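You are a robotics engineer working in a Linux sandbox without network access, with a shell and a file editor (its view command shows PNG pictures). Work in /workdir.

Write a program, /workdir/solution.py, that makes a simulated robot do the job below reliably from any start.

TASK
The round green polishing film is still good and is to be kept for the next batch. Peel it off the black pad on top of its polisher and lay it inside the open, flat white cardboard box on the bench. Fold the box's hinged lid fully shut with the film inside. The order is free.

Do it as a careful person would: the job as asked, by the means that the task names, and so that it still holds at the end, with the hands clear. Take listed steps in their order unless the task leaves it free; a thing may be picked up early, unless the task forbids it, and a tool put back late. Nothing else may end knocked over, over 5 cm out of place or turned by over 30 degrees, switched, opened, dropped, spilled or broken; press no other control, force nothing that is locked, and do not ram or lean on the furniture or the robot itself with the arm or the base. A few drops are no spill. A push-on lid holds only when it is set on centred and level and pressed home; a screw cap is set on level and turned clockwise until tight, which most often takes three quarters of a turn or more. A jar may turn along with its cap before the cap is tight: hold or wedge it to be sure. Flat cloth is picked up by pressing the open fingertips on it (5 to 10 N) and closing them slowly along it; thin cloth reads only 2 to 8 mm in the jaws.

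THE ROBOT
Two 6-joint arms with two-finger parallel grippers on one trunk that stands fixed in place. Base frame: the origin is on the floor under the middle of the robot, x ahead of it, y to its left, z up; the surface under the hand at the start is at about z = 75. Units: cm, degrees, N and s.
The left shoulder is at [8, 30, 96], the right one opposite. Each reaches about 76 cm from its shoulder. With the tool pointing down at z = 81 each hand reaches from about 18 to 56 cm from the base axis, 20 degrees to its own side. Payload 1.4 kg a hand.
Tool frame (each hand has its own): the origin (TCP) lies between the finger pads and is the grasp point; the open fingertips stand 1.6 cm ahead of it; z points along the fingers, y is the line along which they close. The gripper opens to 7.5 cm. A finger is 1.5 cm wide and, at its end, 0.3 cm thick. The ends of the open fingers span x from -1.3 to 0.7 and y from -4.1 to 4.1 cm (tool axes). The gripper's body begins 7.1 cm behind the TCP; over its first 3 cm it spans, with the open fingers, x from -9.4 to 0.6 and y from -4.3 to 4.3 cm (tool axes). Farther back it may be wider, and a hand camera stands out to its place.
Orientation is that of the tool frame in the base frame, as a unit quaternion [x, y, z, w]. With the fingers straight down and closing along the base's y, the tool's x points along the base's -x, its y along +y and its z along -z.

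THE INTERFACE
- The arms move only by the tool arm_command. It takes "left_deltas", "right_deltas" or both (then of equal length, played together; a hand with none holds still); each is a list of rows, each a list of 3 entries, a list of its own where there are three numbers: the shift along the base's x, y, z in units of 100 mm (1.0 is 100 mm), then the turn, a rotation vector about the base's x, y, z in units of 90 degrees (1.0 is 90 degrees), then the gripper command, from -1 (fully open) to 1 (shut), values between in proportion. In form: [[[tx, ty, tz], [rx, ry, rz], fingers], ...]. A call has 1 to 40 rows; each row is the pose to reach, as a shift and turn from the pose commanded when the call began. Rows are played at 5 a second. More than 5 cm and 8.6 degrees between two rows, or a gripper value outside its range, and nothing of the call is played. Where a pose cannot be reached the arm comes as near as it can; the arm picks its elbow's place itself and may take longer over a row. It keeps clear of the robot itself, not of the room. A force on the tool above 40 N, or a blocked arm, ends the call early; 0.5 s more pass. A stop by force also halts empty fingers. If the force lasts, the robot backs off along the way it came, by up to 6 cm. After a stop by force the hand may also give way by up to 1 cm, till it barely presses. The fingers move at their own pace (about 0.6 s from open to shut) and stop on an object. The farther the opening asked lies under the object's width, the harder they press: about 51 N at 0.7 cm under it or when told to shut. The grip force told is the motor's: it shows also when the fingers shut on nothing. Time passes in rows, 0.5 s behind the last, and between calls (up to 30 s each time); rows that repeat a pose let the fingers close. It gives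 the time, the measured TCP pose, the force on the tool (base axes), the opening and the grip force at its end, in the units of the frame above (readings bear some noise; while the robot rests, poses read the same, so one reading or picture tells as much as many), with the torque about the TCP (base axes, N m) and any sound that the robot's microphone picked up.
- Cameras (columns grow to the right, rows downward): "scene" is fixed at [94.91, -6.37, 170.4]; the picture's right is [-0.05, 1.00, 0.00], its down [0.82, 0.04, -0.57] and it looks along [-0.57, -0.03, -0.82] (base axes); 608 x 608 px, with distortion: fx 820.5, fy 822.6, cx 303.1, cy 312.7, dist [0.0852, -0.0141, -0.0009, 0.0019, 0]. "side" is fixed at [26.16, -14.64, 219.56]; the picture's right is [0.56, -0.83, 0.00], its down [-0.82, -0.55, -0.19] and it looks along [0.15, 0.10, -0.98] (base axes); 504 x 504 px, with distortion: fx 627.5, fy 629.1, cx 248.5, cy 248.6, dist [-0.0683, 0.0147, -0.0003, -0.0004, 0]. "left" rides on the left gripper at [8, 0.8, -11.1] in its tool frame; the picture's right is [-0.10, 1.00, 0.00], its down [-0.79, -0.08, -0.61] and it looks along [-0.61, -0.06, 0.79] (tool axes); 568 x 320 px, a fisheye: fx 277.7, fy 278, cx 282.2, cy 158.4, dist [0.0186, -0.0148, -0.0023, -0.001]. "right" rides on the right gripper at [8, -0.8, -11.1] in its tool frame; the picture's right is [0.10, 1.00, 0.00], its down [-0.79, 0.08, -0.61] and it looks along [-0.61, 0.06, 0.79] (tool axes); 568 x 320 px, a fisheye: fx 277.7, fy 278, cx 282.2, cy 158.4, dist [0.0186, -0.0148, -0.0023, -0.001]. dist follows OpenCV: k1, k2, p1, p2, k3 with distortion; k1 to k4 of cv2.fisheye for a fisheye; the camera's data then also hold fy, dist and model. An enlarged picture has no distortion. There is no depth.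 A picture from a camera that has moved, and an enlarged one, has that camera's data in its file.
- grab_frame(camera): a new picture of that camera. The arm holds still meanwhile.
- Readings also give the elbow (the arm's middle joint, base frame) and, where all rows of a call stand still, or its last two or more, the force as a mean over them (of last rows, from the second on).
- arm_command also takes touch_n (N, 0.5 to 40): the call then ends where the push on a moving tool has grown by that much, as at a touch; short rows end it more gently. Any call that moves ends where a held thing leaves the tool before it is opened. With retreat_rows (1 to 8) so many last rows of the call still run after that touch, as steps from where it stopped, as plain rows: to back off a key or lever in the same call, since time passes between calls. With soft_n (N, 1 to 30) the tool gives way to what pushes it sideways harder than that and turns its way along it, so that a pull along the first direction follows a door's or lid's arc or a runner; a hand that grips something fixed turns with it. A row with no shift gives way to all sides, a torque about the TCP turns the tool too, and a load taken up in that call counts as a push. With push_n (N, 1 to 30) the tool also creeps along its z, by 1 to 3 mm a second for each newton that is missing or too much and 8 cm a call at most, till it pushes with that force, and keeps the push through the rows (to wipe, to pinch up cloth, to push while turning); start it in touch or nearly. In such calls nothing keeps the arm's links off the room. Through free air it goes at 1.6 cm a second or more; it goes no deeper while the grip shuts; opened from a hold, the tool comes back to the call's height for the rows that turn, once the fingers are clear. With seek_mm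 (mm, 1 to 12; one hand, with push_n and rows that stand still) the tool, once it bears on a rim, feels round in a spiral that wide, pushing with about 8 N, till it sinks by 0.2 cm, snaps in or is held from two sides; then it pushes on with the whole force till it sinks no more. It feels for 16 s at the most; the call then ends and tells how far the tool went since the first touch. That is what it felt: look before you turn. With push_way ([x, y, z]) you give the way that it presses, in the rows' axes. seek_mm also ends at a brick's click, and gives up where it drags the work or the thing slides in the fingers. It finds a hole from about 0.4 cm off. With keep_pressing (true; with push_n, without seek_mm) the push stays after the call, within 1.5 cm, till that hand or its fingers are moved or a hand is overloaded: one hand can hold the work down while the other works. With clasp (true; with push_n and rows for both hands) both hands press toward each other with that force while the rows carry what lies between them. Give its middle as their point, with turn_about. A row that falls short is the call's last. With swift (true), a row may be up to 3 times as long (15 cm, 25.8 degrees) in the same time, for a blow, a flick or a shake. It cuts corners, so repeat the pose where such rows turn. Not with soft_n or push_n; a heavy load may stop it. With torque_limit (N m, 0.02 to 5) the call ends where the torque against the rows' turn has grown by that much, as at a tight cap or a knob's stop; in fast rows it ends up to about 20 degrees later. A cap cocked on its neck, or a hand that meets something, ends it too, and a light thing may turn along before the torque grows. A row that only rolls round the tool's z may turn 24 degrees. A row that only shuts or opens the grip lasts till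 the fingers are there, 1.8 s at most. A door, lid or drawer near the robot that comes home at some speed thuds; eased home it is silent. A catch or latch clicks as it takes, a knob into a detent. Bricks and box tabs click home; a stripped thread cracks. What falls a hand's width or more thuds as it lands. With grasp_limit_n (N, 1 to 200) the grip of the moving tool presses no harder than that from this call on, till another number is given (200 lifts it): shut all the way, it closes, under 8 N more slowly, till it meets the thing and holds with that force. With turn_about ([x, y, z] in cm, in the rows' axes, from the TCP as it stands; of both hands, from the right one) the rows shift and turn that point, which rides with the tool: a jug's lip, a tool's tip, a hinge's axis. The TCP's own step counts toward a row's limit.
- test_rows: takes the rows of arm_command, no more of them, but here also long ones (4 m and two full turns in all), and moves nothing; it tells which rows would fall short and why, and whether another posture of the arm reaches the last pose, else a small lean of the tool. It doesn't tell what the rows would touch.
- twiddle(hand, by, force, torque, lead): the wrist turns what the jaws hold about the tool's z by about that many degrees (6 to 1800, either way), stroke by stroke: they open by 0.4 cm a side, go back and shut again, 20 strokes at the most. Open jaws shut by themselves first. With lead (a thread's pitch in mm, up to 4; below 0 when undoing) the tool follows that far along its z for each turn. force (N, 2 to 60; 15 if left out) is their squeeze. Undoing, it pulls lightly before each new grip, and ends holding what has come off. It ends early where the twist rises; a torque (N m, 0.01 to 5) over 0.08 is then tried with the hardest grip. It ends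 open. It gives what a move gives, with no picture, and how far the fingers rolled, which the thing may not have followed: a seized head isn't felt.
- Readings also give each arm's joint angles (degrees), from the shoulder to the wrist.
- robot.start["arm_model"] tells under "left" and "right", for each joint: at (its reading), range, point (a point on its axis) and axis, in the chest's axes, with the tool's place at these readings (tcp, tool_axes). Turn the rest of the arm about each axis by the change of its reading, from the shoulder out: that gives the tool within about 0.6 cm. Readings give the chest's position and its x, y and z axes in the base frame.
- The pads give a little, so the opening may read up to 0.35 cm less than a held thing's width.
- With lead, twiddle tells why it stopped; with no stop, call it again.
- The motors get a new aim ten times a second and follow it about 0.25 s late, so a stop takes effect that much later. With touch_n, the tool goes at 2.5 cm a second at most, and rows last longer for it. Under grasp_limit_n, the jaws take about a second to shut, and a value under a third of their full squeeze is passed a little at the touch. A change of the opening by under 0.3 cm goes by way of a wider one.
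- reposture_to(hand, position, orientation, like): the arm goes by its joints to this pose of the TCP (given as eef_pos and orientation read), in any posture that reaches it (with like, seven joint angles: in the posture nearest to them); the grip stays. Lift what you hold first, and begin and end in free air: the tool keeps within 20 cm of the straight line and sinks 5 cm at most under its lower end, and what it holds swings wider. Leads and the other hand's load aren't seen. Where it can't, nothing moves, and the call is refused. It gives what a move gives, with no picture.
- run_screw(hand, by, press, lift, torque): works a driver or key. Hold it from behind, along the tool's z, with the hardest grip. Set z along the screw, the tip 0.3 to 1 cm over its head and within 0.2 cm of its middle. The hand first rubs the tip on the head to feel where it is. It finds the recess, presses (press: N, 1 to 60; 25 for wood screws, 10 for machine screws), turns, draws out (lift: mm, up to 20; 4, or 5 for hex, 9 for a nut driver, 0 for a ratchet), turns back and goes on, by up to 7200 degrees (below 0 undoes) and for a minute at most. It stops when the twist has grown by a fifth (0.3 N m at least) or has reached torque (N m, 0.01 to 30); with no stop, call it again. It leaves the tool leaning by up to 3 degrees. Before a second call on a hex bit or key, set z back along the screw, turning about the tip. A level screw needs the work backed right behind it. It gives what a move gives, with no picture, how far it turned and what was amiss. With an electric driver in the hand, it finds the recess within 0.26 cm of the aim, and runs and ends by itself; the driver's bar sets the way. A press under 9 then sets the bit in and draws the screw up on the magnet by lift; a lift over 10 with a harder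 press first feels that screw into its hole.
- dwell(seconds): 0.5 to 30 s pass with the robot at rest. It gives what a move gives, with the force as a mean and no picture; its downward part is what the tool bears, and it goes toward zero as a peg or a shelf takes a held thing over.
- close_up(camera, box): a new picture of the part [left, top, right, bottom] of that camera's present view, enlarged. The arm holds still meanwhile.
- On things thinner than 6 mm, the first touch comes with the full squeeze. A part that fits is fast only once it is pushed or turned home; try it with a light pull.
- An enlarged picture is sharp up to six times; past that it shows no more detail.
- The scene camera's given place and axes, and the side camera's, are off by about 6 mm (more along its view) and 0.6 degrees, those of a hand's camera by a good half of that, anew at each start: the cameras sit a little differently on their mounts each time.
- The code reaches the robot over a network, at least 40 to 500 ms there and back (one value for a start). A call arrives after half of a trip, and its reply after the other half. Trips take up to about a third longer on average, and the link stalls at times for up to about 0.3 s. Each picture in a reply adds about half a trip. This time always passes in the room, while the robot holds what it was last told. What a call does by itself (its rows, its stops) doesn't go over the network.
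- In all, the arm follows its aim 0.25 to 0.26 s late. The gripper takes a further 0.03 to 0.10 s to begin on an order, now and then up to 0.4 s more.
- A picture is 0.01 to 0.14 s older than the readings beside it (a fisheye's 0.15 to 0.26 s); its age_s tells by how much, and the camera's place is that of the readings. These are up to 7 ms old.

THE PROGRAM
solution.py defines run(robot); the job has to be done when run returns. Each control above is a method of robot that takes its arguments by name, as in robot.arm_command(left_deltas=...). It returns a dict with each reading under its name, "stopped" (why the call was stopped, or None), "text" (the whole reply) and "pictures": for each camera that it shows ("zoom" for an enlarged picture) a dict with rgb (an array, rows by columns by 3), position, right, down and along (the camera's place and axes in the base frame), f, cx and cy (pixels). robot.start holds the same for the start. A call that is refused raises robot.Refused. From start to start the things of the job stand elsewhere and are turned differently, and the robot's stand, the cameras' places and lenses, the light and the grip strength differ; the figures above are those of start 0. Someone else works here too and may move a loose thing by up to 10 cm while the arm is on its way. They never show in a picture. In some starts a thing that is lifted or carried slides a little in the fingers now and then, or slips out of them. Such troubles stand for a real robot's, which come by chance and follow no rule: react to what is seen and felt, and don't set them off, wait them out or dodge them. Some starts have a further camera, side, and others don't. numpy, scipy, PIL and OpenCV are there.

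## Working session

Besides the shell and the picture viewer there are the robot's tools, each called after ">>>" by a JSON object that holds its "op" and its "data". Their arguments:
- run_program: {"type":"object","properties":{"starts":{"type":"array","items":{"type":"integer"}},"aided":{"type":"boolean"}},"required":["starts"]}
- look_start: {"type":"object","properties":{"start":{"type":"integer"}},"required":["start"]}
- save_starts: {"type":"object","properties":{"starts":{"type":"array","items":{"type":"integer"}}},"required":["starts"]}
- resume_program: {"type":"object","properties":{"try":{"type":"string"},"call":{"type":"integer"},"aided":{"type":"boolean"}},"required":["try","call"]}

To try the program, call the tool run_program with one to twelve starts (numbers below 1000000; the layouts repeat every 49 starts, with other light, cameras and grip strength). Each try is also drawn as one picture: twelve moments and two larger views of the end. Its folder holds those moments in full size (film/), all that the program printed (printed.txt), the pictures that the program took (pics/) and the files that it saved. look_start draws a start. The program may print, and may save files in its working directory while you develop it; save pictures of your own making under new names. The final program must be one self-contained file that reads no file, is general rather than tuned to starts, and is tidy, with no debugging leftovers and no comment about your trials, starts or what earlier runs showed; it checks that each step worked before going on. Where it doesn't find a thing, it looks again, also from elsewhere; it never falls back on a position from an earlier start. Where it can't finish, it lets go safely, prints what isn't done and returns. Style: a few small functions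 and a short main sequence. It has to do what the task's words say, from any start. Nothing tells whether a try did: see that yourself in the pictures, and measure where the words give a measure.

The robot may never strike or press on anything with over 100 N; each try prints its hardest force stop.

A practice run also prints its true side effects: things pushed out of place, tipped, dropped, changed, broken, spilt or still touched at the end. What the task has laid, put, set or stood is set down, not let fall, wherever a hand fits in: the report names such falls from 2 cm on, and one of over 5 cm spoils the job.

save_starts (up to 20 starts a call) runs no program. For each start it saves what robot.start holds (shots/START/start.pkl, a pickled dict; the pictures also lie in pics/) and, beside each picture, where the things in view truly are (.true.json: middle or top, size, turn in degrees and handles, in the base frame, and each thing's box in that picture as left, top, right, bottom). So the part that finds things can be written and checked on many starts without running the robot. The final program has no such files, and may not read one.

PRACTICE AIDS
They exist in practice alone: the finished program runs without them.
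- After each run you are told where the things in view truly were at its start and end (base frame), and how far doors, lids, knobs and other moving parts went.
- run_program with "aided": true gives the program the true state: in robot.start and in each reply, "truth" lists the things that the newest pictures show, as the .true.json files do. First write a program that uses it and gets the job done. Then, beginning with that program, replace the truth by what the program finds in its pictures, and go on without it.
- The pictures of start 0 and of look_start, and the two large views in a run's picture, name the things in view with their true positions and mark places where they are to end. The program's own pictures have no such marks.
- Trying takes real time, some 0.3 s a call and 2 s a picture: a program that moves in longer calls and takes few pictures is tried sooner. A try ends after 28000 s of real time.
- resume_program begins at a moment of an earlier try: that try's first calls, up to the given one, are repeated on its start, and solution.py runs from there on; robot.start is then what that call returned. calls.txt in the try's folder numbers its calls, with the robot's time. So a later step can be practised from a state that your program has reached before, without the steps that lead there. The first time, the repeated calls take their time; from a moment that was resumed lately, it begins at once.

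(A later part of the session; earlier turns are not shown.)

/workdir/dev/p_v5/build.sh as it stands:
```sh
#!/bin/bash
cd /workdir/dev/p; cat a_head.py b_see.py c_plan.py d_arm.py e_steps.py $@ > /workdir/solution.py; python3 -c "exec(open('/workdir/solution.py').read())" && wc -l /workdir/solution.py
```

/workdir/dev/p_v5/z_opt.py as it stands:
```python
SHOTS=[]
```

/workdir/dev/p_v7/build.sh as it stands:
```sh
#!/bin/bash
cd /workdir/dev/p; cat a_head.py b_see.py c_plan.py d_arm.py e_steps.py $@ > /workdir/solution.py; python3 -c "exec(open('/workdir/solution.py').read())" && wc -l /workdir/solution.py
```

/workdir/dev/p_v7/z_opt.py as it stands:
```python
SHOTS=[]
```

```bash
cd /workdir/dev/p; cat a_head.py d_arm.py e_steps.py
```

```text
"""Take the green film off its polisher, lay it in its box and fold the lid shut.

The film lies flush on its pad, so a fingertip first slides its edge out over
the rim. The jaws pinch that edge, lift the film off and roll it down into the
box. A fingertip then swings the lid shut. Units are cm and degrees.
"""
from contextlib import suppress
from itertools import product

import cv2
import numpy as np
from scipy import ndimage
from scipy.optimize import least_squares
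from scipy.spatial.transform import Rotation as Rot

UP = np.array([0.0, 0.0, 1.0])
BENCH_Z = 75.0
FILM_R, PAD_HIGH = 6.35, 26.9             # the film's radius; the polisher's height up to its pad
PAD_R, TRAY_R = 6.75, 9.0
OVERHANG = 4.7                           # how far off the pad's middle the film is drawn
PLATE = np.array([-0.7, -0.3, -3.4])     # middle of the polisher's top plate from its pad
PLATE_HALF, POST_OFF = 11.9, 9.4
RIM_HALF, RIM_HIGH, FLOOR = 6.9, 1.4, 0.4
SLACK = 0.5                              # how far off its middle the box holds the film flat
HINGE = np.array([7.0, 0.0, 1.5])        # box frame: on the bench, x toward the hinge
LID_HALF, LID_OPEN = 7.05, 125.0
TIP = np.array([0.0, 0.0, 1.6])          # fingertips in the tool frame
FINGER = np.array([[0.85, 2.27, -6.2], [0.84, 2.25, -5.45],      # a shut finger's outline
                   [0.79, 0.65, -1.45], [0.75, 0.2, 1.3]])       # as the hand's camera sees it
FINGER_END = np.array([[-1.3, 0, 1.6], [0.7, 0, 1.6], [-2.2, 0, 0], [0.7, 0, 0]])
WRIST = np.array([4.42, 0.0, 16.6])      # TCP from the wrist's centre, tool axes
UPPER_ARM, FOREARM, WRIST_LINK = 26.4, 25.22, 7.41
JAWS_AJAR = 2.2
MOST_ROOM = 3.5                          # more room round the hand is of no use


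class GiveUp(Exception):
    """A step could not be done."""


def turn(axes, angles):
    return Rot.from_euler(axes, angles, degrees=True)


def way(azimuth):
    return np.array([np.cos(np.radians(azimuth)), np.sin(np.radians(azimuth)), 0.0])


def bearing(vector):
    return np.degrees(np.arctan2(vector[1], vector[0]))


def tool(heading, tilt, roll):
    """Fingers down, then tilted toward a heading and rolled about their own axis."""
    return turn('ZYZ', [heading, 180 - tilt, roll])


class Frame:
    """A place and an orientation."""

    def __init__(self, p, R):
        self.p, self.R = np.array(p, float), R

    def out(self, points):
        return self.p + self.R.apply(points)

    def into(self, points):
        return self.R.inv().apply(points - self.p)

    def carry(self, other):
        return Frame(self.out(other.p), self.R * other.R)

    def inverse(self):
        return Frame(self.into(np.zeros(3)), self.R.inv())

    def shifted(self, shift):
        return Frame(self.p + shift, self.R)

    @property
    def yaw(self):
        return bearing(self.R.apply([1, 0, 0]))


def level(p, yaw=0.0):
    return Frame(p, turn('z', yaw))


# ---------------------------------------------------------------- moving

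class Arm:
    """One arm. Its joints read some degrees off; `offsets` is learnt from what its camera sees."""

    def __init__(self, robot, side):
        self.robot, self.side, self.name = robot, side, 'left' if side > 0 else 'right'
        self.base, self.opening = np.array([6.0, 30 * side, 0]), 7.5
        self.offsets, self.sightings, self.mount = np.zeros(6), [], level([0, 0, 0])
        self.read(robot.start)
        self.sent = self.reading

    def read(self, reply):
        self.reading = Frame(reply[self.name + '_eef_pos'],
                             Rot.from_quat(reply[self.name + '_orientation']))
        self.width = reply[self.name + '_width']

    def corrected(self, pose, sign=1):
        return tool_pose(self.side, joints(self.side, pose) + sign * self.offsets)

    @property
    def pose(self):
        return self.corrected(self.reading)

    @property
    def aim(self):
        return self.corrected(self.sent)

    @property
    def holds(self):
        return self.opening == 0 and self.width > 0.07

    def radial(self, point):
        return bearing(point - self.base)

    def play(self, poses):
        for first in range(0, len(poses), 40):
            part = [self.corrected(pose, -1) for pose in poses[first:first + 40]]
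            rows = [[((pose.p - self.sent.p) / 10).tolist(),
                     ((pose.R * self.sent.R.inv()).as_rotvec(degrees=True) / 90).tolist(),
                     1 - self.opening / 3.75] for pose in part]
            reply = self.robot.arm_command(**{self.name + '_deltas': rows})
            self.read(reply)
            cut_short = reply['stopped'] or 'out of reach' in reply['text']
            self.sent = self.reading if cut_short else part[-1]
            if reply['stopped']:
                raise GiveUp(reply['stopped'])

    def move(self, *goals, step=1.0):
        """Straight lines through the goals, `step` cm a row."""
        poses, start = [], self.aim
        for goal in goals:
            shift, spin = goal.p - start.p, (goal.R * start.R.inv()).as_rotvec()
            count = int(max(np.linalg.norm(shift) / step, np.linalg.norm(spin) / 0.1)) + 1
            poses += [Frame(start.p + t * shift, Rot.from_rotvec(t * spin) * start.R)
                      for t in np.linspace(0, 1, count + 1)[1:]]
            start = goal
        self.play(poses)

    def swing(self, goal):
        """A long move that keeps every joint between its two end values."""
        start, end = joints(self.side, self.aim), joints(self.side, goal)
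        count = int(np.linalg.norm((end - start) / [0.04, 0.04, 0.05, 0.07, 0.07, 0.1])) + 1
        self.play([tool_pose(self.side, start + t * (end - start))
                   for t in np.linspace(0, 1, count + 1)[1:]])

    def settle(self, goal):
        """Lead the aim on until the soft joints bring the hand to the goal; gives the miss."""
        self.move(goal, step=0.5)
        for _ in range(3):
            miss = goal.p - self.pose.p
            if np.linalg.norm(miss) < 0.15 or np.linalg.norm(self.aim.p + miss - goal.p) > 1.5:
                break
            self.move(Frame(self.aim.p + miss, goal.R * self.pose.R.inv() * self.aim.R), step=0.5)
        return np.linalg.norm(goal.p - self.pose.p)

    def press(self, lead):
        """Come down until something holds the hand `lead` cm above its aim."""
        for _ in range(6):
            short = lead - (self.pose.p[2] - self.aim.p[2])
            if short < 0.15:
                return
            self.move(self.aim.shifted(-short * UP), step=0.3)

    def drag(self, goal):
        """Draw a pressed fingertip along, leading the aim on until the hand is over the goal."""
        for _ in range(3):
            miss = (goal - self.pose.p) * [1, 1, 0]
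            if np.linalg.norm(miss) < 0.15:
                return
            self.move(self.aim.shifted(miss), step=0.25)

    def grip(self, opening):
        self.opening = opening
        self.play([self.aim] * 5)

    def picture(self):
        return self.robot.grab_frame(camera=self.name)['pictures'][self.name]

    def view(self, points=None):
        """What the hand's camera sees, enlarged to the given points if any."""
        error = self.pose.carry(self.mount).carry(self.reading.inverse())
        view = View(self.picture(), error)
        if points is None:
            return view
        pixels, size = view.pixels(points).reshape(-1, 2), np.array(view.grey.shape[::-1])
        box = [*np.clip(pixels.min(0), 0, size - 40), *np.clip(pixels.max(0), 40, size)]
        reply = self.robot.close_up(camera=self.name, box=[int(edge) for edge in box])
        return View(reply['pictures']['zoom'], error)

    def learn(self, seen, place, doubts):
        """Refit the offsets so that all things seen lie level and at their known places.

        `doubts` are those of x, y, z and the tilt. Gives the thing just seen as it then appears.
        """
        local = self.pose.inverse().carry(seen)
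        self.sightings.append((joints(self.side, self.reading), local, place, doubts))

        def misses(offsets):
            found = [np.degrees(offsets) / 3]
            for q, local, place, doubts in self.sightings:
                thing = tool_pose(self.side, q + offsets).carry(local)
                found += [(thing.p - place) / doubts[:3], np.degrees(thing.R.apply(UP)[:2]) / doubts[3]]
            return np.concatenate(found)

        self.offsets = least_squares(misses, self.offsets, loss='soft_l1', f_scale=2).x
        seen = self.pose.carry(local)
        return level(seen.p, seen.yaw)


# ---------------------------------------------------------------- finding

def rest(arm):
    arm.swing(Frame(arm.base + 18 * way(5 * arm.side) + 105 * UP, tool(5 * arm.side, 25, 0)))


def withdraw(arm):
    """Leave the start pose, which may be close to things: up, then back and inward."""
    arm.move(Frame(arm.aim.p + [-1.5, 0, 5], tool(0, 10, 0)))
    arm.opening = 0
    arm.move(Frame([24, 22 * arm.side, 102], tool(0, 15, 0)), step=2)
    rest(arm)


def look_out(arm, heading):
    """Go above everything on the bench, with the camera facing along the heading."""
    arm.swing(Frame(arm.base + 36 * way(heading) + 113 * UP, tool(heading, 62, 90 * arm.side)))


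def look_down(arm, spot):
    reach = min(np.linalg.norm((spot - arm.base)[:2]) + 2, 45)
    heading = arm.radial(spot) + arm.side * np.degrees(9 / reach)
    arm.swing(Frame(arm.base + reach * way(heading) + 104 * UP, tool(heading, 38, 90 * arm.side)))


def overviews(robot, arms):
    for camera in ('side', 'scene'):
        if camera in robot.start['pictures']:
            yield View(robot.grab_frame(camera=camera)['pictures'][camera])
    for arm in arms:
        for inward in (15, 40):
            look_out(arm, -inward * arm.side)
            yield arm.view()
        rest(arm)


def find_pad(robot, arms):
    """The middle of the pad under the green film, turned as its polisher is."""
    ahead = level([60, 0, BENCH_Z + PAD_HIGH])
    for view in overviews(robot, arms):
        film = find_film(view, ahead, 60, [0], 1, clarity=0.45)
        if film:
            sight = film.p - view.eye
            pad = view.eye + sight * (ahead.p - view.eye)[2] / sight[2]
            plates = find_squares(view, level(pad, bearing(pad)).out(PLATE), 1.6, PLATE_HALF,
                                  bearing(pad) + np.arange(-45, 45, 1.5), 0.5)
            return level(pad, plates[0].yaw)
    raise GiveUp('the green film was not found')


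def find_mount(arm):
    """Learn how the hand's camera sits on its mount."""
    views = [View(arm.picture())]
    for inward in (35, 15):
        look_out(arm, -inward * arm.side)
        views.append(View(arm.picture()))
    fingers, clear = fit_fingers(views, arm.reading)
    if clear.mean() > 0.5:
        arm.mount = fingers.inverse()


def sight_film(arm, near, span):
    """The film, measured in a close-up, if it lies within `span` of `near`."""
    view = arm.view(grid(near, 8 + span / 2, 8 + span / 2))
    return find_film(view, level(near.p), span, np.linspace(-span, span, 13), span / 3)


def look_at_pad(arm, pad):
    heading = arm.radial(pad.p)
    for back, high in ((17, 12), (19, 18), (23, 12)):
        arm.swing(Frame(pad.p - back * way(heading) + high * UP,
                        tool(heading + 12 * arm.side, 62, 90 * arm.side)))
        film = sight_film(arm, pad, 6)
        if film:
            return film
    raise GiveUp('the film is not seen on its pad')


def sight_box(arm, near, span):
    """The box, if it stands within `span` of `near`, and the close-up that shows it."""
    view = arm.view(grid(near, 8 + span, 8 + span))
    rims = find_squares(view, near.out(RIM_HIGH * UP), span, RIM_HALF, near.yaw + np.arange(-6, 7, 3), 0.6)
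    box, clear = fit_box(view, rims[0].shifted(-RIM_HIGH * UP))
    return box if clear.mean() > 0.4 else None, view


def on_bench(arm, box):
    far = max(np.linalg.norm(box.p - arm.pose.p) / 15, 1)
    return arm.learn(box, BENCH_Z * UP, [np.inf, np.inf, 0.25 * far, 0.7 * far**2])


def find_box(arm, pad):
    """Look down on the bench before the polisher, from place to place, for the box and its lid."""
    for aside in (0, 10, -10, 20, -20):
        spot = pad.out([-29, aside * arm.side, 0]) * [1, 1, 0] + (BENCH_Z + RIM_HIGH) * UP
        look_down(arm, spot)
        rims = find_squares(arm.view(), spot, 20, RIM_HALF, range(0, 90, 3), 0.6)
        box, view = sight_box(arm, rims[0].shifted(-RIM_HIGH * UP), 3)
        if box:
            turned = [Frame(box.p, box.R * turn('z', angle)) for angle in (0, 90, 180, 270)]
            votes = [lid_vote(view, box) for box in turned]
            if max(votes) > max(-0.1, sorted(votes)[-2] + 0.3):
                return on_bench(arm, turned[np.argmax(votes)])
    raise GiveUp('the open box was not found')


def calibrate(arm, pad):
    """Learn the arm's errors from the box and the film; gives the pad as this arm finds it."""
    find_mount(arm)
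    find_box(arm, pad)
    look_out(arm, arm.radial(pad.p))
    seen = look_at_pad(arm, pad)
    under = level(seen.p, pad.yaw).out(PLATE)
    to_middle = find_tray(arm.view(), under) - under
    doubts = [0.9, 0.9, 0.9, 0.4]
    if np.linalg.norm(to_middle) > 1.5:        # the film has been moved on its pad
        seen, doubts = seen.shifted(to_middle), [5, 5, 0.9, 0.6]
    return level(arm.learn(seen, pad.p, doubts).p, pad.yaw)


# ---------------------------------------------------------------- peeling

def tip_at(point, R):
    return Frame(point - R.apply(TIP), R)


def stroke_options(pad, film, goal, leans=(1, -1)):
    """Ways for a fingertip to come down on the film and draw it toward a goal, staying on the pad.

    The hand is rolled so that only one finger's corner touches; less so, the flatter it lies.
    """
    middle, inward, options = np.array([*film.p[:2], pad.p[2]]), way(bearing(pad.p - goal)), []
    for skew, tilt, lean, ahead in product(range(-30, 31, 10), (66, 72, 77, 82), leans,
                                           (-2, 0, 1, 2, 3.3, 4.5, 5.5)):
        track = np.linspace(middle, goal, 50) + ahead * way(bearing(goal - middle))
        on_pad = np.linalg.norm(track - pad.p, axis=1) < PAD_R - 0.75
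        if on_pad[:12].all():
            R = tool(bearing(inward) + skew, tilt, lean * min(26, 2 * (87 - tilt)))
            touch, end = (tip_at(spot - R.apply([0.7, 0, 0]), R) for spot in track[on_pad][[0, -1]])
            penalty = abs(skew) / 60 + abs(tilt - 70) / 10 + abs(ahead - 1.5) / 8 + np.mean(~on_pad)
            options.append((penalty, [touch.shifted(8 * UP - 7 * inward),
                                      touch.shifted(3 * UP - 2 * inward), touch, end]))
    return options


def choose_gap(arm, pad):
    """A place for the film's middle at which its edge stands out between two of the posts."""
    def cost(face, aslant):
        goal = pad.out(OVERHANG * way(face + aslant))
        return cheapest(arm, stroke_options(pad, pad, goal, [0]), obstacles(pad))[0] + abs(aslant) / 50

    face, aslant = min(product((90, 180, 270), (-15, 0, 15)), key=lambda gap: cost(*gap))
    return pad.out(OVERHANG * way(face + aslant))


def film_clings(arm):
    """Whether a broad patch of green shows round the raised fingertips."""
    view = arm.view()
    green = view.sample(view.green, grid(arm.pose.carry(level(TIP)), 4, 0.1)[:60])
    return ndimage.binary_opening(green > np.nanmedian(view.green) + 10, np.ones((4, 4))).mean() > 0.075


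def free_fingers(arm, touch):
    """If the film has caught on a fingertip, open the jaws; failing that, pin it with each in turn."""
    touch = Frame(touch.p, turn('ZYZ', touch.R.as_euler('ZYZ', degrees=True) * [1, 1, 0]))
    for rock in (0, 15, 15, 15):
        if not film_clings(arm):
            return
        arm.grip(3)
        if rock:
            arm.move(touch.shifted(4 * UP), touch.shifted(0.3 * UP), step=0.3)
            arm.press(1.5)
            arm.move(*[Frame(arm.aim.p, touch.R * turn('z', roll)) for roll in (rock, -rock, 0)])
            arm.move(touch.shifted(4 * UP), step=0.5)
        arm.grip(0)


def slide_film(arm, pad):
    """Stroke the film until its edge stands out far enough over the pad's rim; gives the film."""
    goal, lead, left = choose_gap(arm, pad), 1.3, np.inf
    for _ in range(16):
        film = look_at_pad(arm, pad)
        before, left = left, np.linalg.norm((goal - film.p)[:2])
        if left < 1.5:
            return film
        if abs(left - before) < 0.3:
            lead = min(lead + 0.3, 2.2)
        clear, near, touch, end = choose(arm, stroke_options(pad, film, goal), obstacles(pad))
        arm.swing(clear)
        arm.move(near, touch.shifted(1.5 * UP))
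        arm.move(touch.shifted(0.3 * UP), step=0.3)
        arm.press(lead)
        arm.drag(end.p)
        arm.move(end.shifted(4 * UP), step=0.5)
        free_fingers(arm, touch)
        arm.move(clear)
    raise GiveUp('the film does not slide on its pad')


def plan_pinch(arm, pad, film):
    """Poses that bring the open jaws over and under the edge that stands out."""
    inward, options = bearing(pad.p - film.p), []
    for skew, tilt, roll in product(range(-30, 31, 15), (66, 72, 78), (90, -90)):
        ahead = way(inward + skew)
        pinch = tip_at(film.p - 4.9 * ahead + 0.15 * UP, tool(inward + skew, tilt, roll * arm.side))
        options.append((abs(skew) / 30 + abs(tilt - 72) / 12 + (roll < 0),
                        [pinch.shifted(up * UP - back * ahead)
                         for up, back in ((10, 8), (4, 4.5), (0, 3), (0, 0))]))
    return choose(arm, options, obstacles(pad), JAWS_AJAR)


def approach_film(arm, film, clear, near):
    """Come up to the film, sighting it twice; gives the farther place, as a half-hidden film seems nearer."""
    arm.swing(clear)
    first = sight_film(arm, film, 2)
    arm.move(near)
    places = [seen.p for seen in (first, sight_film(arm, film, 2)) if seen]
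    return max(places, key=near.R.apply(UP).dot, default=film.p)


def peel_film(arm, pad):
    """Pinch the film's edge and lift it off; gives where its middle lay, and that in the tool frame."""
    for deeper, lower in ((0, 0), (0.6, 0.4), (1.2, 0.8), (0.6, -0.5)):    # a bent film misleads the eye
        film = slide_film(arm, pad)
        clear, near, before, pinch = plan_pinch(arm, pad, film)
        shift = approach_film(arm, film, clear, near) - film.p
        shift += deeper * way(bearing(pinch.p - before.p)) - lower * UP
        arm.opening = JAWS_AJAR
        arm.settle(before.shifted(shift))
        if arm.settle(pinch.shifted(shift)) > 0.6:
            arm.move(before.shifted(shift))
        arm.grip(0)
        held = arm.pose.into(film.p + shift)
        arm.move(arm.aim.shifted(4 * UP), step=0.5)
        arm.move(clear)
        if arm.holds:
            return film.p + shift, held
    raise GiveUp('the film could not be pinched')


# ---------------------------------------------------------------- laying

def plan_lay(arm, held, place, blocks):
    """Poses, in the frame of the place, that land the film's free edge and unroll it from there."""
    free = np.linalg.norm(held[1:]) - TIP[2] + FILM_R
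    chord, rolled, options = free - 0.7, 90 * np.sign(joints(arm.side, arm.aim)[5]), []
    for heading, tilt, roll in product(range(0, 360, 15), range(0, 71, 10), (90, -90)):
        slope, R = np.radians(90 - tilt), tool(heading, tilt, roll)
        stages = [(4.8 - (chord + back) * np.cos(slope), chord * np.sin(slope) + up)
                  for back, up in ((0, 8), (0, 2), (2, 0))]
        stages += [(6.55 - free + radius * (slope - np.sin(slope)), max(radius * (1 - np.cos(slope)), 1.6))
                   for radius in (chord / slope, 3.5)]
        poses = [tip_at(along * way(heading) + (FLOOR + high) * UP - R.apply([held[0], 0, 0]), R)
                 for along, high in stages]
        options.append((abs(tilt - 40) / 25 + abs((heading + 45) % 90 - 45) / 60 + 1.5 * (roll != rolled),
                        [place.carry(pose) for pose in poses]))
    return [place.inverse().carry(pose) for pose in choose(arm, options, blocks, JAWS_AJAR)]


def let_go(arm, clear):
    arm.grip(JAWS_AJAR)
    arm.move(arm.aim.shifted(arm.aim.R.apply(-3.5 * UP)), step=0.4)
    arm.move(clear)
    arm.grip(0)


def lay_film(arm, pad, held):
    """Unroll the film into the box, which is sighted anew at each stage; gives the box."""
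    look_out(arm, arm.radial(pad.p))
    box, may_have_moved = find_box(arm, pad), True
    for _ in range(4):
        above, *path = plan_lay(arm, held, box, obstacles(pad) + lid_blocks(box))
        arm.swing(box.carry(above))
        for pose in path:
            arm.settle(box.carry(pose))
            if not arm.holds:
                raise GiveUp('the film slipped out of the fingers')
            seen, _ = sight_box(arm, box, 3)
            if seen:
                box = on_bench(arm, seen)
            elif may_have_moved:
                break
        else:
            arm.settle(box.carry(path[-1]))
            let_go(arm, box.carry(path[0]))
            return box
        arm.move(box.carry(above))
        before, box = box, find_box(arm, pad)
        may_have_moved = np.linalg.norm(box.p - before.p) > 2
    raise GiveUp('the box could not be kept in sight')


def put_back(arm, pad, held, spot):
    place = level(spot - FLOOR * UP, bearing(pad.p - spot))
    above, *path = [place.carry(pose) for pose in plan_lay(arm, held, place, obstacles(pad))]
    arm.move(arm.pose.shifted(6 * UP))
    look_out(arm, arm.radial(pad.p))
    arm.swing(above)
    arm.move(*path, step=0.5)
    let_go(arm, above)


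def sight_filled_box(arm, near, span):
    """The box and where the film's middle lies in it, if both are seen."""
    box, view = sight_box(arm, near, span)
    film = box and find_film(view, box, 8, [FLOOR], 0.5)
    return (box, box.into(film.p) * [1, 1, 0]) if film else (None, None)


def draw_film(arm, spot, shift):
    """Set a fingertip on the film at a spot and draw it along."""
    above = arm.aim
    arm.move(tip_at(spot + 1.5 * UP, above.R))
    arm.move(arm.aim.shifted(-1.5 * UP), step=0.3)
    arm.press(1.2)
    arm.drag(arm.pose.p + shift)
    arm.move(arm.pose.shifted(2 * UP), step=0.5)
    arm.move(above)


def centre_film(arm, pad, held, box):
    """See that the film lies within the walls, and draw it there if it does not; gives the box."""
    for _ in range(5):
        seen, offset = sight_filled_box(arm, box, 3)
        if not seen:
            box = find_box(arm, pad)
            arm.swing(box.carry(plan_lay(arm, held, box, obstacles(pad) + lid_blocks(box))[0]))
            continue
        box = on_bench(arm, seen)
        if np.abs(offset).max() < SLACK:
            return box
        draw_film(arm, box.out(offset / 2 + FLOOR * UP), -box.R.apply(offset))
    raise GiveUp('the film is not seen to lie flat in the box')


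# ---------------------------------------------------------------- folding

def fold_options(arm, pad, box):
    """Ways for a fingertip to get behind the lid, swing it over, and lead it down by its middle.

    The finger must be rising steeply when it meets the lid, or it pushes the light box along.
    """
    hand, lid, blocks = np.vstack([hand_points(0), FINGER_END]), lid_blocks(box), obstacles(pad)
    options, best_lean = [], tool(box.yaw + 180, 25, 0).apply(UP)
    for (behind, low), aside in product(((9.7, 8.9), (11.5, 7), (13.5, 5.5)), (0, -5, 5)):
        arc = [*product((118, 105, 92, 79, 66, 53, 66), [aside]), *product(range(66, 0, -13), [0])]
        tips = [box.out(HINGE + [behind, aside, low])]
        tips += [lid_frame(box, angle).out([12.6, y, 0]) for angle, y in arc]
        for heading, tilt, roll in product(range(0, 360, 30), (25, 35, 50), range(-90, 91, 45)):
            R = tool(box.yaw + heading, tilt, roll)
            poses, along = [Frame(p, R) for p in tips - R.apply(TIP)], R.apply(UP)
            entry = [poses[0].shifted(4 * UP - 9 * along), poses[0].shifted(-6 * along), poses[0]]
            room = min(clearance(np.vstack([pose.out(hand) for pose in entry]), lid),
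                       clearance(poses[0].out(FINGER_END), blocks))
            penalty = 3 * np.linalg.norm(along - best_lean) + abs(aside) / 5 - abs(roll) / 90
            options.append((penalty + cramp(room), [*entry, *poses[1:], poses[-1].shifted(7 * UP)]))
    return options


def fold_lid(arm, pad, box):
    above, near, start, *arc, clear = choose(arm, fold_options(arm, pad, box), obstacles(pad))
    arm.swing(above)
    arm.move(near, start)
    arm.move(*arc, step=0.55)
    arm.press(1.5)
    arm.move(clear, step=0.5)


def lid_is_shut(arm, box):
    """Whether the lid lies level at the height of the walls, with no green showing round it."""
    look_down(arm, box.p)
    view = arm.view(grid(box, 11, 11))
    tops = find_squares(view, box.out(RIM_HIGH * UP), 5, LID_HALF, box.yaw + np.arange(-15, 16, 3), 0.4)
    lid, clear = fit_shut_lid(view, tops[0])
    green = view.sample(view.green, grid(tops[0], 8, 0.25))
    return (clear.mean() > 0.5 and lid.R.apply(UP)[2] > np.cos(np.radians(4))
            and np.mean(green > np.nanmedian(green) + 20) < 0.005)


def follow_box(arm, pad, box):
    """The filled box as it now stands; the film in it makes up for walls that are hard to see."""
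    seen, offset = sight_filled_box(arm, box, 5)
    if not seen:
        return find_box(arm, pad)
    return on_bench(arm, seen.shifted(seen.R.apply(offset - np.clip(offset, -SLACK, SLACK))))


def shut_lid(arm, other, pad, box):
    """Fold the lid with whichever arm stands better for it, until it is seen to be shut."""
    arm.move(arm.aim.shifted(6 * UP))
    look_down(arm, box.p)
    own, others = (cheapest(each, fold_options(each, pad, box), obstacles(pad))[0] for each in (arm, other))
    if others + 1 < own:
        rest(arm)
        arm = other
        find_mount(arm)
        look_down(arm, box.p)
    box = follow_box(arm, pad, box)
    for _ in range(3):
        fold_lid(arm, pad, box)
        if lid_is_shut(arm, box):
            return
        with suppress(GiveUp):                 # a lid that is partly shut hides the box
            box = follow_box(arm, pad, box)
    raise GiveUp('the lid does not stay shut')


def run(robot):
    arms = [Arm(robot, 1), Arm(robot, -1)]
    undone = 'the film is not in the box and the lid is not shut'
    try:
        for arm in arms:
            withdraw(arm)
        pad = find_pad(robot, arms)
        arm, other = arms if pad.p[1] > 0 else arms[::-1]
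        pad = calibrate(arm, pad)
        spot, held = peel_film(arm, pad)
        try:
            box = lay_film(arm, pad, held)
        finally:
            if arm.holds:
                put_back(arm, pad, held, spot)
        box = centre_film(arm, pad, held, box)
        undone = 'the lid is not shut'
        shut_lid(arm, other, pad, box)
        print('Done: the film lies in the box and the lid is shut.')
    except (GiveUp, robot.Refused) as trouble:
        print(f'Not done: {undone} ({trouble}).')
        with suppress(GiveUp, robot.Refused):
            for arm in arms:
                arm.move(arm.pose.shifted(5 * UP))
```

```bash
cd /workdir/dev/p; cat t_roll2.py; python3 t_roll2.py . > /tmp/before.txt; sed -i 's|abs(ahead - 1.5) / 8 + np.mean(~on_pad)|abs(ahead - 1.5) / 8 + 2 * np.mean(~on_pad)|' e_steps.py; grep -n "on_pad" e_steps.py; python3 t_roll2.py . > /tmp/after.txt; diff /tmp/before.txt /tmp/after.txt; wc -l /tmp/after.txt; cat b_see.py
```

```text
import sys,pickle,time
d=sys.argv[1]
for f in ('a_head','b_see','c_plan','d_arm','e_steps'): exec(open(d+'/'+f+'.py').read())
L=pickle.load(open('../layouts.pkl','rb'))
class A: pass
seen=set(); rows=[]
for k,l in (L.items() if isinstance(L,dict) else enumerate(L)):
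    key=(*np.round(l['film'][:2]),round(l['yaw']/5))
    if key in seen: continue
    seen.add(key)
    pad=level(l['film'],l['yaw']); a=A(); a.side=1 if pad.p[1]>0 else -1; a.offsets=np.zeros(6)
    t=time.time(); goal=choose_gap(a,pad); t=time.time()-t; film=pad; s=''
    for n in range(6):
        if np.linalg.norm((goal-film.p)[:2])<1.5: break
        c,r=cheapest(a,stroke_options(pad,film,goal),obstacles(pad))
        if r is None: s+=' NONE'; break
        e=r[2].R.as_euler('ZYZ',degrees=True); mv=r[3].p-r[2].p
        s+=' | sk%3.0f t%.0f r%3.0f len%.1f re%.1f cl%.1f'%((e[0]-bearing(pad.p-goal)+180)%360-180,180-e[1],e[2],np.linalg.norm(mv),min(spare_reach(joints(a.side,p)) for p in r),clearance(np.vstack([p.out(hand_points(0)) for p in r]),obstacles(pad)))
        film=film.shifted(.83*mv)
    print('%2d %5.1f %5.1f %3.0f gap %3.0f %.1fs'%(k,*pad.p[:2],l['yaw'],bearing(pad.into(goal))%360,t),s)
138:        on_pad = np.linalg.norm(track - pad.p, axis=1) < PAD_R - 0.75
139:        if on_pad[:12].all():
141:            touch, end = (tip_at(spot - R.apply([0.7, 0, 0]), R) for spot in track[on_pad][[0, -1]])
142:            penalty = abs(skew) / 60 + abs(tilt - 70) / 10 + abs(ahead - 1.5) / 8 + 2 * np.mean(~on_pad)
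1,10c1,10
<  0  71.8  -6.9   0 gap 180 1.9s  | sk  0 t72 r 26 len3.9 re4.8 cl2.2
<  1  66.8   8.1   0 gap 180 2.5s  | sk  0 t66 r 26 len4.7 re4.5 cl2.4
<  5  71.8   3.1   0 gap 180 2.0s  | sk 10 t72 r-26 len2.7 re2.9 cl2.7 | sk 10 t72 r-26 len2.5 re2.8 cl2.7
<  7  61.8   3.1   0 gap 180 3.1s  | sk  0 t66 r 26 len4.7 re5.5 cl2.4
<  9  66.8 -11.9   0 gap 180 2.6s  | sk  0 t66 r 26 len4.7 re7.0 cl2.4
< 10  62.8  31.7  45 gap 180 1.8s  | sk  0 t66 r 26 len4.7 re2.6 cl2.4
< 15  71.8  -1.9   0 gap 180 1.9s  | sk  0 t72 r 26 len3.9 re2.7 cl2.2
< 16  76.9  24.6  45 gap  90 2.7s  | sk 10 t82 r-10 len2.7 re3.4 cl2.9 | sk 10 t82 r-10 len2.5 re3.3 cl2.9
< 17  66.8  -6.9   0 gap 180 2.1s  | sk  0 t66 r 26 len4.7 re5.7 cl2.4
< 19  74.1 -27.4 -45 gap 270 2.8s  | sk  0 t77 r-20 len2.7 re2.8 cl2.9 | sk  0 t77 r-20 len2.5 re2.7 cl2.9
---
>  0  71.8  -6.9   0 gap 180 1.6s  | sk  0 t72 r 26 len3.9 re4.8 cl2.2
>  1  66.8   8.1   0 gap 180 2.3s  | sk  0 t66 r 26 len4.7 re4.5 cl2.4
>  5  71.8   3.1   0 gap 180 2.2s  | sk  0 t77 r 20 len3.9 re2.9 cl2.4
>  7  61.8   3.1   0 gap 180 2.7s  | sk  0 t66 r 26 len4.7 re5.5 cl2.4
>  9  66.8 -11.9   0 gap 180 1.5s  | sk  0 t66 r 26 len4.7 re7.0 cl2.4
> 10  62.8  31.7  45 gap  90 1.2s  | sk  0 t72 r 26 len4.7 re6.4 cl2.5
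> 15  71.8  -1.9   0 gap 180 1.1s  | sk  0 t72 r 26 len3.9 re2.7 cl2.2
> 16  76.9  24.6  45 gap  90 1.5s  | sk 10 t82 r-10 len3.9 re2.5 cl2.3
> 17  66.8  -6.9   0 gap 180 1.3s  | sk  0 t66 r 26 len4.7 re5.7 cl2.4
> 19  74.1 -27.4 -45 gap 270 1.7s  | sk  0 t77 r-20 len3.9 re2.3 cl2.7
13,18c13,18
< 23  66.8   3.1   0 gap 180 2.7s  | sk  0 t72 r 26 len3.9 re5.0 cl2.2
< 24  76.9  17.6  45 gap  90 2.4s  | sk  0 t77 r 20 len1.4 re3.0 cl3.2 | sk  0 t77 r 20 len1.5 re3.0 cl3.2 | sk  0 t77 r 20 len1.5 re3.0 cl3.1
< 32  71.8  13.1   0 gap 180 2.0s  | sk  0 t66 r 26 len4.7 re2.2 cl2.4
< 44  71.8 -16.9   0 gap 180 2.1s  | sk  0 t66 r 26 len4.7 re4.6 cl2.4
< 46  76.9  31.7  45 gap  90 2.6s  | sk 10 t82 r 10 len3.9 re2.4 cl2.1
< 48  61.8  -6.9   0 gap 180 2.7s  | sk  0 t66 r 26 len4.7 re8.4 cl2.4
---
> 23  66.8   3.1   0 gap 180 2.3s  | sk  0 t72 r 26 len3.9 re5.0 cl2.2
> 24  76.9  17.6  45 gap  90 2.4s  | sk 10 t82 r-10 len3.9 re3.1 cl2.3
> 32  71.8  13.1   0 gap 180 1.6s  | sk  0 t66 r 26 len4.7 re2.2 cl2.4
> 44  71.8 -16.9   0 gap 180 2.0s  | sk  0 t66 r 26 len4.7 re4.6 cl2.4
> 46  76.9  31.7  45 gap  90 2.5s  | sk 10 t82 r 10 len3.9 re2.4 cl2.1
> 48  61.8  -6.9   0 gap 180 2.4s  | sk  0 t66 r 26 len4.7 re8.4 cl2.4
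18 /tmp/after.txt


# ---------------------------------------------------------------- seeing

class View:
    """A picture that can be sampled at points of the room; what is not seen reads NaN."""

    def __init__(self, picture, hand_error=None):
        self.picture, self.eye = picture, np.array(picture['position'], float)
        self.axes = np.array([picture['right'], picture['down'], picture['along']])
        self.focal = np.array([picture['f'], picture.get('fy', picture['f'])])
        self.centre = np.array([picture['cx'], picture['cy']])
        rgb = picture['rgb'].astype(np.float32)
        if hand_error:
            self.eye, self.axes = hand_error.out(self.eye), hand_error.R.apply(self.axes)
            rows, columns = np.indices(rgb.shape[:2])
            shut_fingers = (rows - self.centre[1] + 0.13 * self.focal[1]
                            > 1.34 * np.abs(columns - self.centre[0]))
            rgb[shut_fingers] = np.nan
        self.grey, self.blue = rgb.mean(axis=2), rgb[..., 2]
        self.green = rgb[..., 1] - (rgb[..., 0] + rgb[..., 2]) / 2
        self.filmy = self.green + 0.2 * self.grey        # glare turns the green film white

    def pixels(self, points):
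        pic = self.picture
        seen = (points - self.eye) @ self.axes.T
        off = np.hypot(seen[..., 0], seen[..., 1]) + 1e-9
        angle, k = np.minimum(np.arctan2(off, seen[..., 2]), 1.3), pic.get('dist', [0, 0])
        if pic.get('model') == 'fisheye':
            radius = angle * np.polyval([k[3], k[2], k[1], k[0], 1], angle**2)
        else:
            radius = np.tan(angle) * np.polyval([k[1], k[0], 1], np.minimum(np.tan(angle)**2, 1))
        return seen[..., :2] * (radius / off)[..., None] * self.focal + self.centre

    def sample(self, image, points):
        u, v = np.moveaxis(self.pixels(points), -1, 0)
        return ndimage.map_coordinates(image, [v, u], order=1, cval=np.nan)


def grid(frame, half, step):
    """Points of a square in the frame's plane, indexed [x, y]."""
    ticks = np.arange(-half, half + step / 2, step)
    flat = np.array(np.meshgrid(ticks, ticks, [0.0], indexing='ij')).reshape(3, -1).T
    return frame.out(flat).reshape(len(ticks), len(ticks), 3)


def find_disc(view, middle, span, heights):
    """Where a level green disc of the film's size stands out most, and by how much."""
    radii = np.linalg.norm(grid(level([0, 0, 0]), 8, 0.5), axis=2)
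    disc, ring = (radii < FILM_R) * 1.0, ((radii > FILM_R) & (radii < 8)) * 1.0
    found = []
    for z in heights:
        points = grid(level([middle[0], middle[1], z]), span + 8, 0.5)
        filmy = view.sample(view.filmy, points)
        inside, around = (
            cv2.filter2D(np.nan_to_num(filmy), -1, area)
            / np.maximum(cv2.filter2D(np.isfinite(filmy) * 1.0, -1, area), 0.6 * area.sum())
            for area in (disc, ring))
        score, points = (inside - np.maximum(around, 0))[16:-16, 16:-16], points[16:-16, 16:-16]
        best = np.unravel_index(score.argmax(), score.shape)
        found.append((score[best], points[best]))
    return max(found, key=lambda item: item[0])


def find_tray(view, expected):
    """The middle of the black tray under the pad, from its near rim on the lighter plate."""
    spots = grid(level(expected), 7, 0.2)
    normals = np.array([way(bearing(view.eye - expected) + aside) for aside in range(-85, 86, 5)])
    light = np.log(np.where(view.green < 35, view.grey, np.nan) + 10)
    rings = [view.sample(light, spots[:, :, None] + (TRAY_R + off) * normals)
             for off in (-2.2, -0.3, 0.3, 0.8, 1.3)]
    step = np.nan_to_num(np.min(rings[2:], axis=0) - np.fmax(*rings[:2]))
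    score = np.tanh(step / 0.6).mean(axis=2) + 0.08 * (np.linalg.norm(spots - expected, axis=2) < 1)
    return spots[np.unravel_index(score.argmax(), score.shape)]


def find_squares(view, middle, span, half, yaws, slack):
    """Level squares near `middle` whose sides lie on straight edges, the clearest first."""
    step, found = 0.2, []
    side, rim = int(round(half / step)), int(round(half / step)) + 5
    for yaw in yaws:
        points = grid(level(middle, yaw), span + rim * step, step)
        top, score = np.log(view.sample(view.grey, points) + 30), 0
        for axis in (0, 1):
            slope = np.tanh(np.nan_to_num(np.gradient(top, axis=axis)) / 0.03)
            lines = np.abs(ndimage.uniform_filter1d(slope, int(1.8 * side), axis=1 - axis))
            lines = np.sqrt(ndimage.maximum_filter1d(lines, int(2 * slack / step) + 1, axis=axis))
            lines = ndimage.uniform_filter1d(lines, 5, axis=axis)
            score = score + np.roll(lines, side, axis) + np.roll(lines, -side, axis)
        score, points = score[rim:-rim, rim:-rim], points[rim:-rim, rim:-rim]
        best = np.unravel_index(score.argmax(), score.shape)
        found.append((score[best], level(points[best], yaw)))
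    return [frame for _, frame in sorted(found, key=lambda item: -item[0])]


def edge_table(image, pixels, along, ridge):
    """How clearly the image steps down, or shows a thin bright line, across each outline point."""
    across = along[:, ::-1] * [-1, 1] / np.linalg.norm(along, axis=1)[:, None]
    patch = (pixels[:, None, None] + np.arange(-40, 40.1, 0.25)[:, None, None] * across[:, None, None]
             + np.linspace(-1, 1, 5)[:, None] * along[:, None, None])
    profile = ndimage.map_coordinates(image, [patch[..., 1], patch[..., 0]], order=1, cval=np.nan)
    profile = ndimage.gaussian_filter1d(profile.mean(axis=2), 2, axis=1)
    if ridge:
        outer, inner = (np.maximum(profile - np.roll(profile, shift, axis=1), 0) for shift in (-12, 12))
        strength = np.nan_to_num(np.sqrt(inner * (outer + 0.1 * inner)))
    else:
        strength = np.nan_to_num(np.maximum(np.roll(profile, 4, 1) - np.roll(profile, -4, 1), 0))
    strength[:, :12] = strength[:, -12:] = 0
    return across, strength / (strength + 15)


def fit_outline(view, image, frame, points, tangents, doubt, ridge):
    """Shift and turn a frame, by about `doubt` cm, until its outline lies on the image's edges.

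    Also gives how clearly each point of the outline was seen, from 0 to 1.
    """
    random, x = np.random.default_rng(0), np.zeros(6)
    spread, index = np.array([1, 1, 1, 2.5, 2.5, 2.5]) * doubt, np.arange(len(points))

    def placed(x):
        return Frame(frame.p + x[:3], Rot.from_rotvec(x[3:], degrees=True) * frame.R)

    for widest in (1.0, 0.2):
        pixels = view.pixels(placed(x).out(points))
        along = view.pixels(placed(x).out(points + tangents)) - pixels
        across, table = edge_table(image, pixels, along, ridge)
        slopes = np.array([((view.pixels(placed(x + 0.01 * unit).out(points)) - pixels) * across).sum(1)
                           for unit in np.eye(6)]) * 100 * table.any(axis=1)
        crowd = np.zeros((1, 6))
        for blur in np.geomspace(widest * 20, 0.2, 12):
            stiffness = slopes @ slopes.T / (len(points) * blur**2) + np.diag(1 / spread**2)
            trials = random.multivariate_normal(np.zeros(6), np.linalg.inv(stiffness) / 3, 4000)
            crowd = np.vstack([crowd, crowd[random.integers(len(crowd), size=4000)] + trials])
            cells = np.clip(np.rint(4 * crowd @ slopes).astype(int) + 160, 0, 320)
            clear = ndimage.maximum_filter1d(table, 1 + 2 * int(blur), axis=1)[index, cells]
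            order = np.argsort(0.004 * (((x + crowd) / spread)**2).sum(1) - clear.mean(1))
            crowd = crowd[order[:100]]
        x = x + crowd[0]
    return placed(x), clear[order[0]]


def find_film(view, near, span, rises, doubt, clarity=0.3):
    """The film, if its outline is seen within `span` of `near` and about one of `rises` above it."""
    score, disc = find_disc(view, near.p, span, near.p[2] + np.array(rises))
    normals = np.array([way(azimuth) for azimuth in range(0, 360, 6)])
    film, clear = fit_outline(view, view.filmy, Frame(disc, near.R), FILM_R * normals,
                              np.cross(UP, normals) * 0.3, doubt, False)
    return film if score > 15 and clear.mean() > clarity else None


def square(half, high):
    """Points and tangents round a level square."""
    normals = np.repeat([way(azimuth) for azimuth in range(0, 360, 90)], 12, axis=0)
    tangents = np.cross(UP, normals)
    return half * normals + high * UP + np.tile(np.linspace(-6, 6, 12), 4)[:, None] * tangents, tangents / 2


def fit_box(view, frame):
    return fit_outline(view, view.grey, frame, *square(RIM_HALF, RIM_HIGH), 1.5, True)


def fit_shut_lid(view, frame):
    return fit_outline(view, view.blue, frame, *square(LID_HALF, 0), 1.5, False)


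def fit_fingers(views, hand):
    """Where the shut fingers appear in the tool frame; they alone are dark in all the views."""
    corners = np.vstack([FINGER, FINGER[::-1] * [1, -1, 1]])
    points = np.linspace(corners[:-1], corners[1:], 19)[1::2].reshape(-1, 3)
    tangents = np.tile(np.diff(corners, axis=0), (9, 1))
    tangents *= 0.1 / np.linalg.norm(tangents, axis=1)[:, None]
    eye, brightest = hand.into(views[-1].eye), np.max([view.grey for view in views], axis=0)
    frame, clear = fit_outline(views[-1], -brightest, Frame(views[-1].eye, hand.R), points - eye,
                               tangents, 0.3, False)
    return hand.inverse().carry(Frame(frame.out(-eye), frame.R)), clear


def lid_vote(view, box):
    """1 if plain light card stands up at this box's hinge, -1 if not, 0 if that is hidden."""
    lid = lid_frame(box, LID_OPEN)
    grey = view.sample(cv2.GaussianBlur(view.grey, (0, 0), 1.5),
                       grid(Frame(lid.out([5, 0, 0]), lid.R), 4, 0.25))
    rough = np.abs(grey - ndimage.convolve(grey, np.ones((7, 7)) / 49, mode='nearest'))
    card = (rough < 0.9) & (grey > 0.6 * np.nanpercentile(view.grey, 90))
    return np.mean((2.0 * card - 1) * np.isfinite(rough))
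```

```bash
cd /workdir/dev/p; ./build.sh z_dbg.py z_opt.py
```

```text
1043 /workdir/solution.py
```

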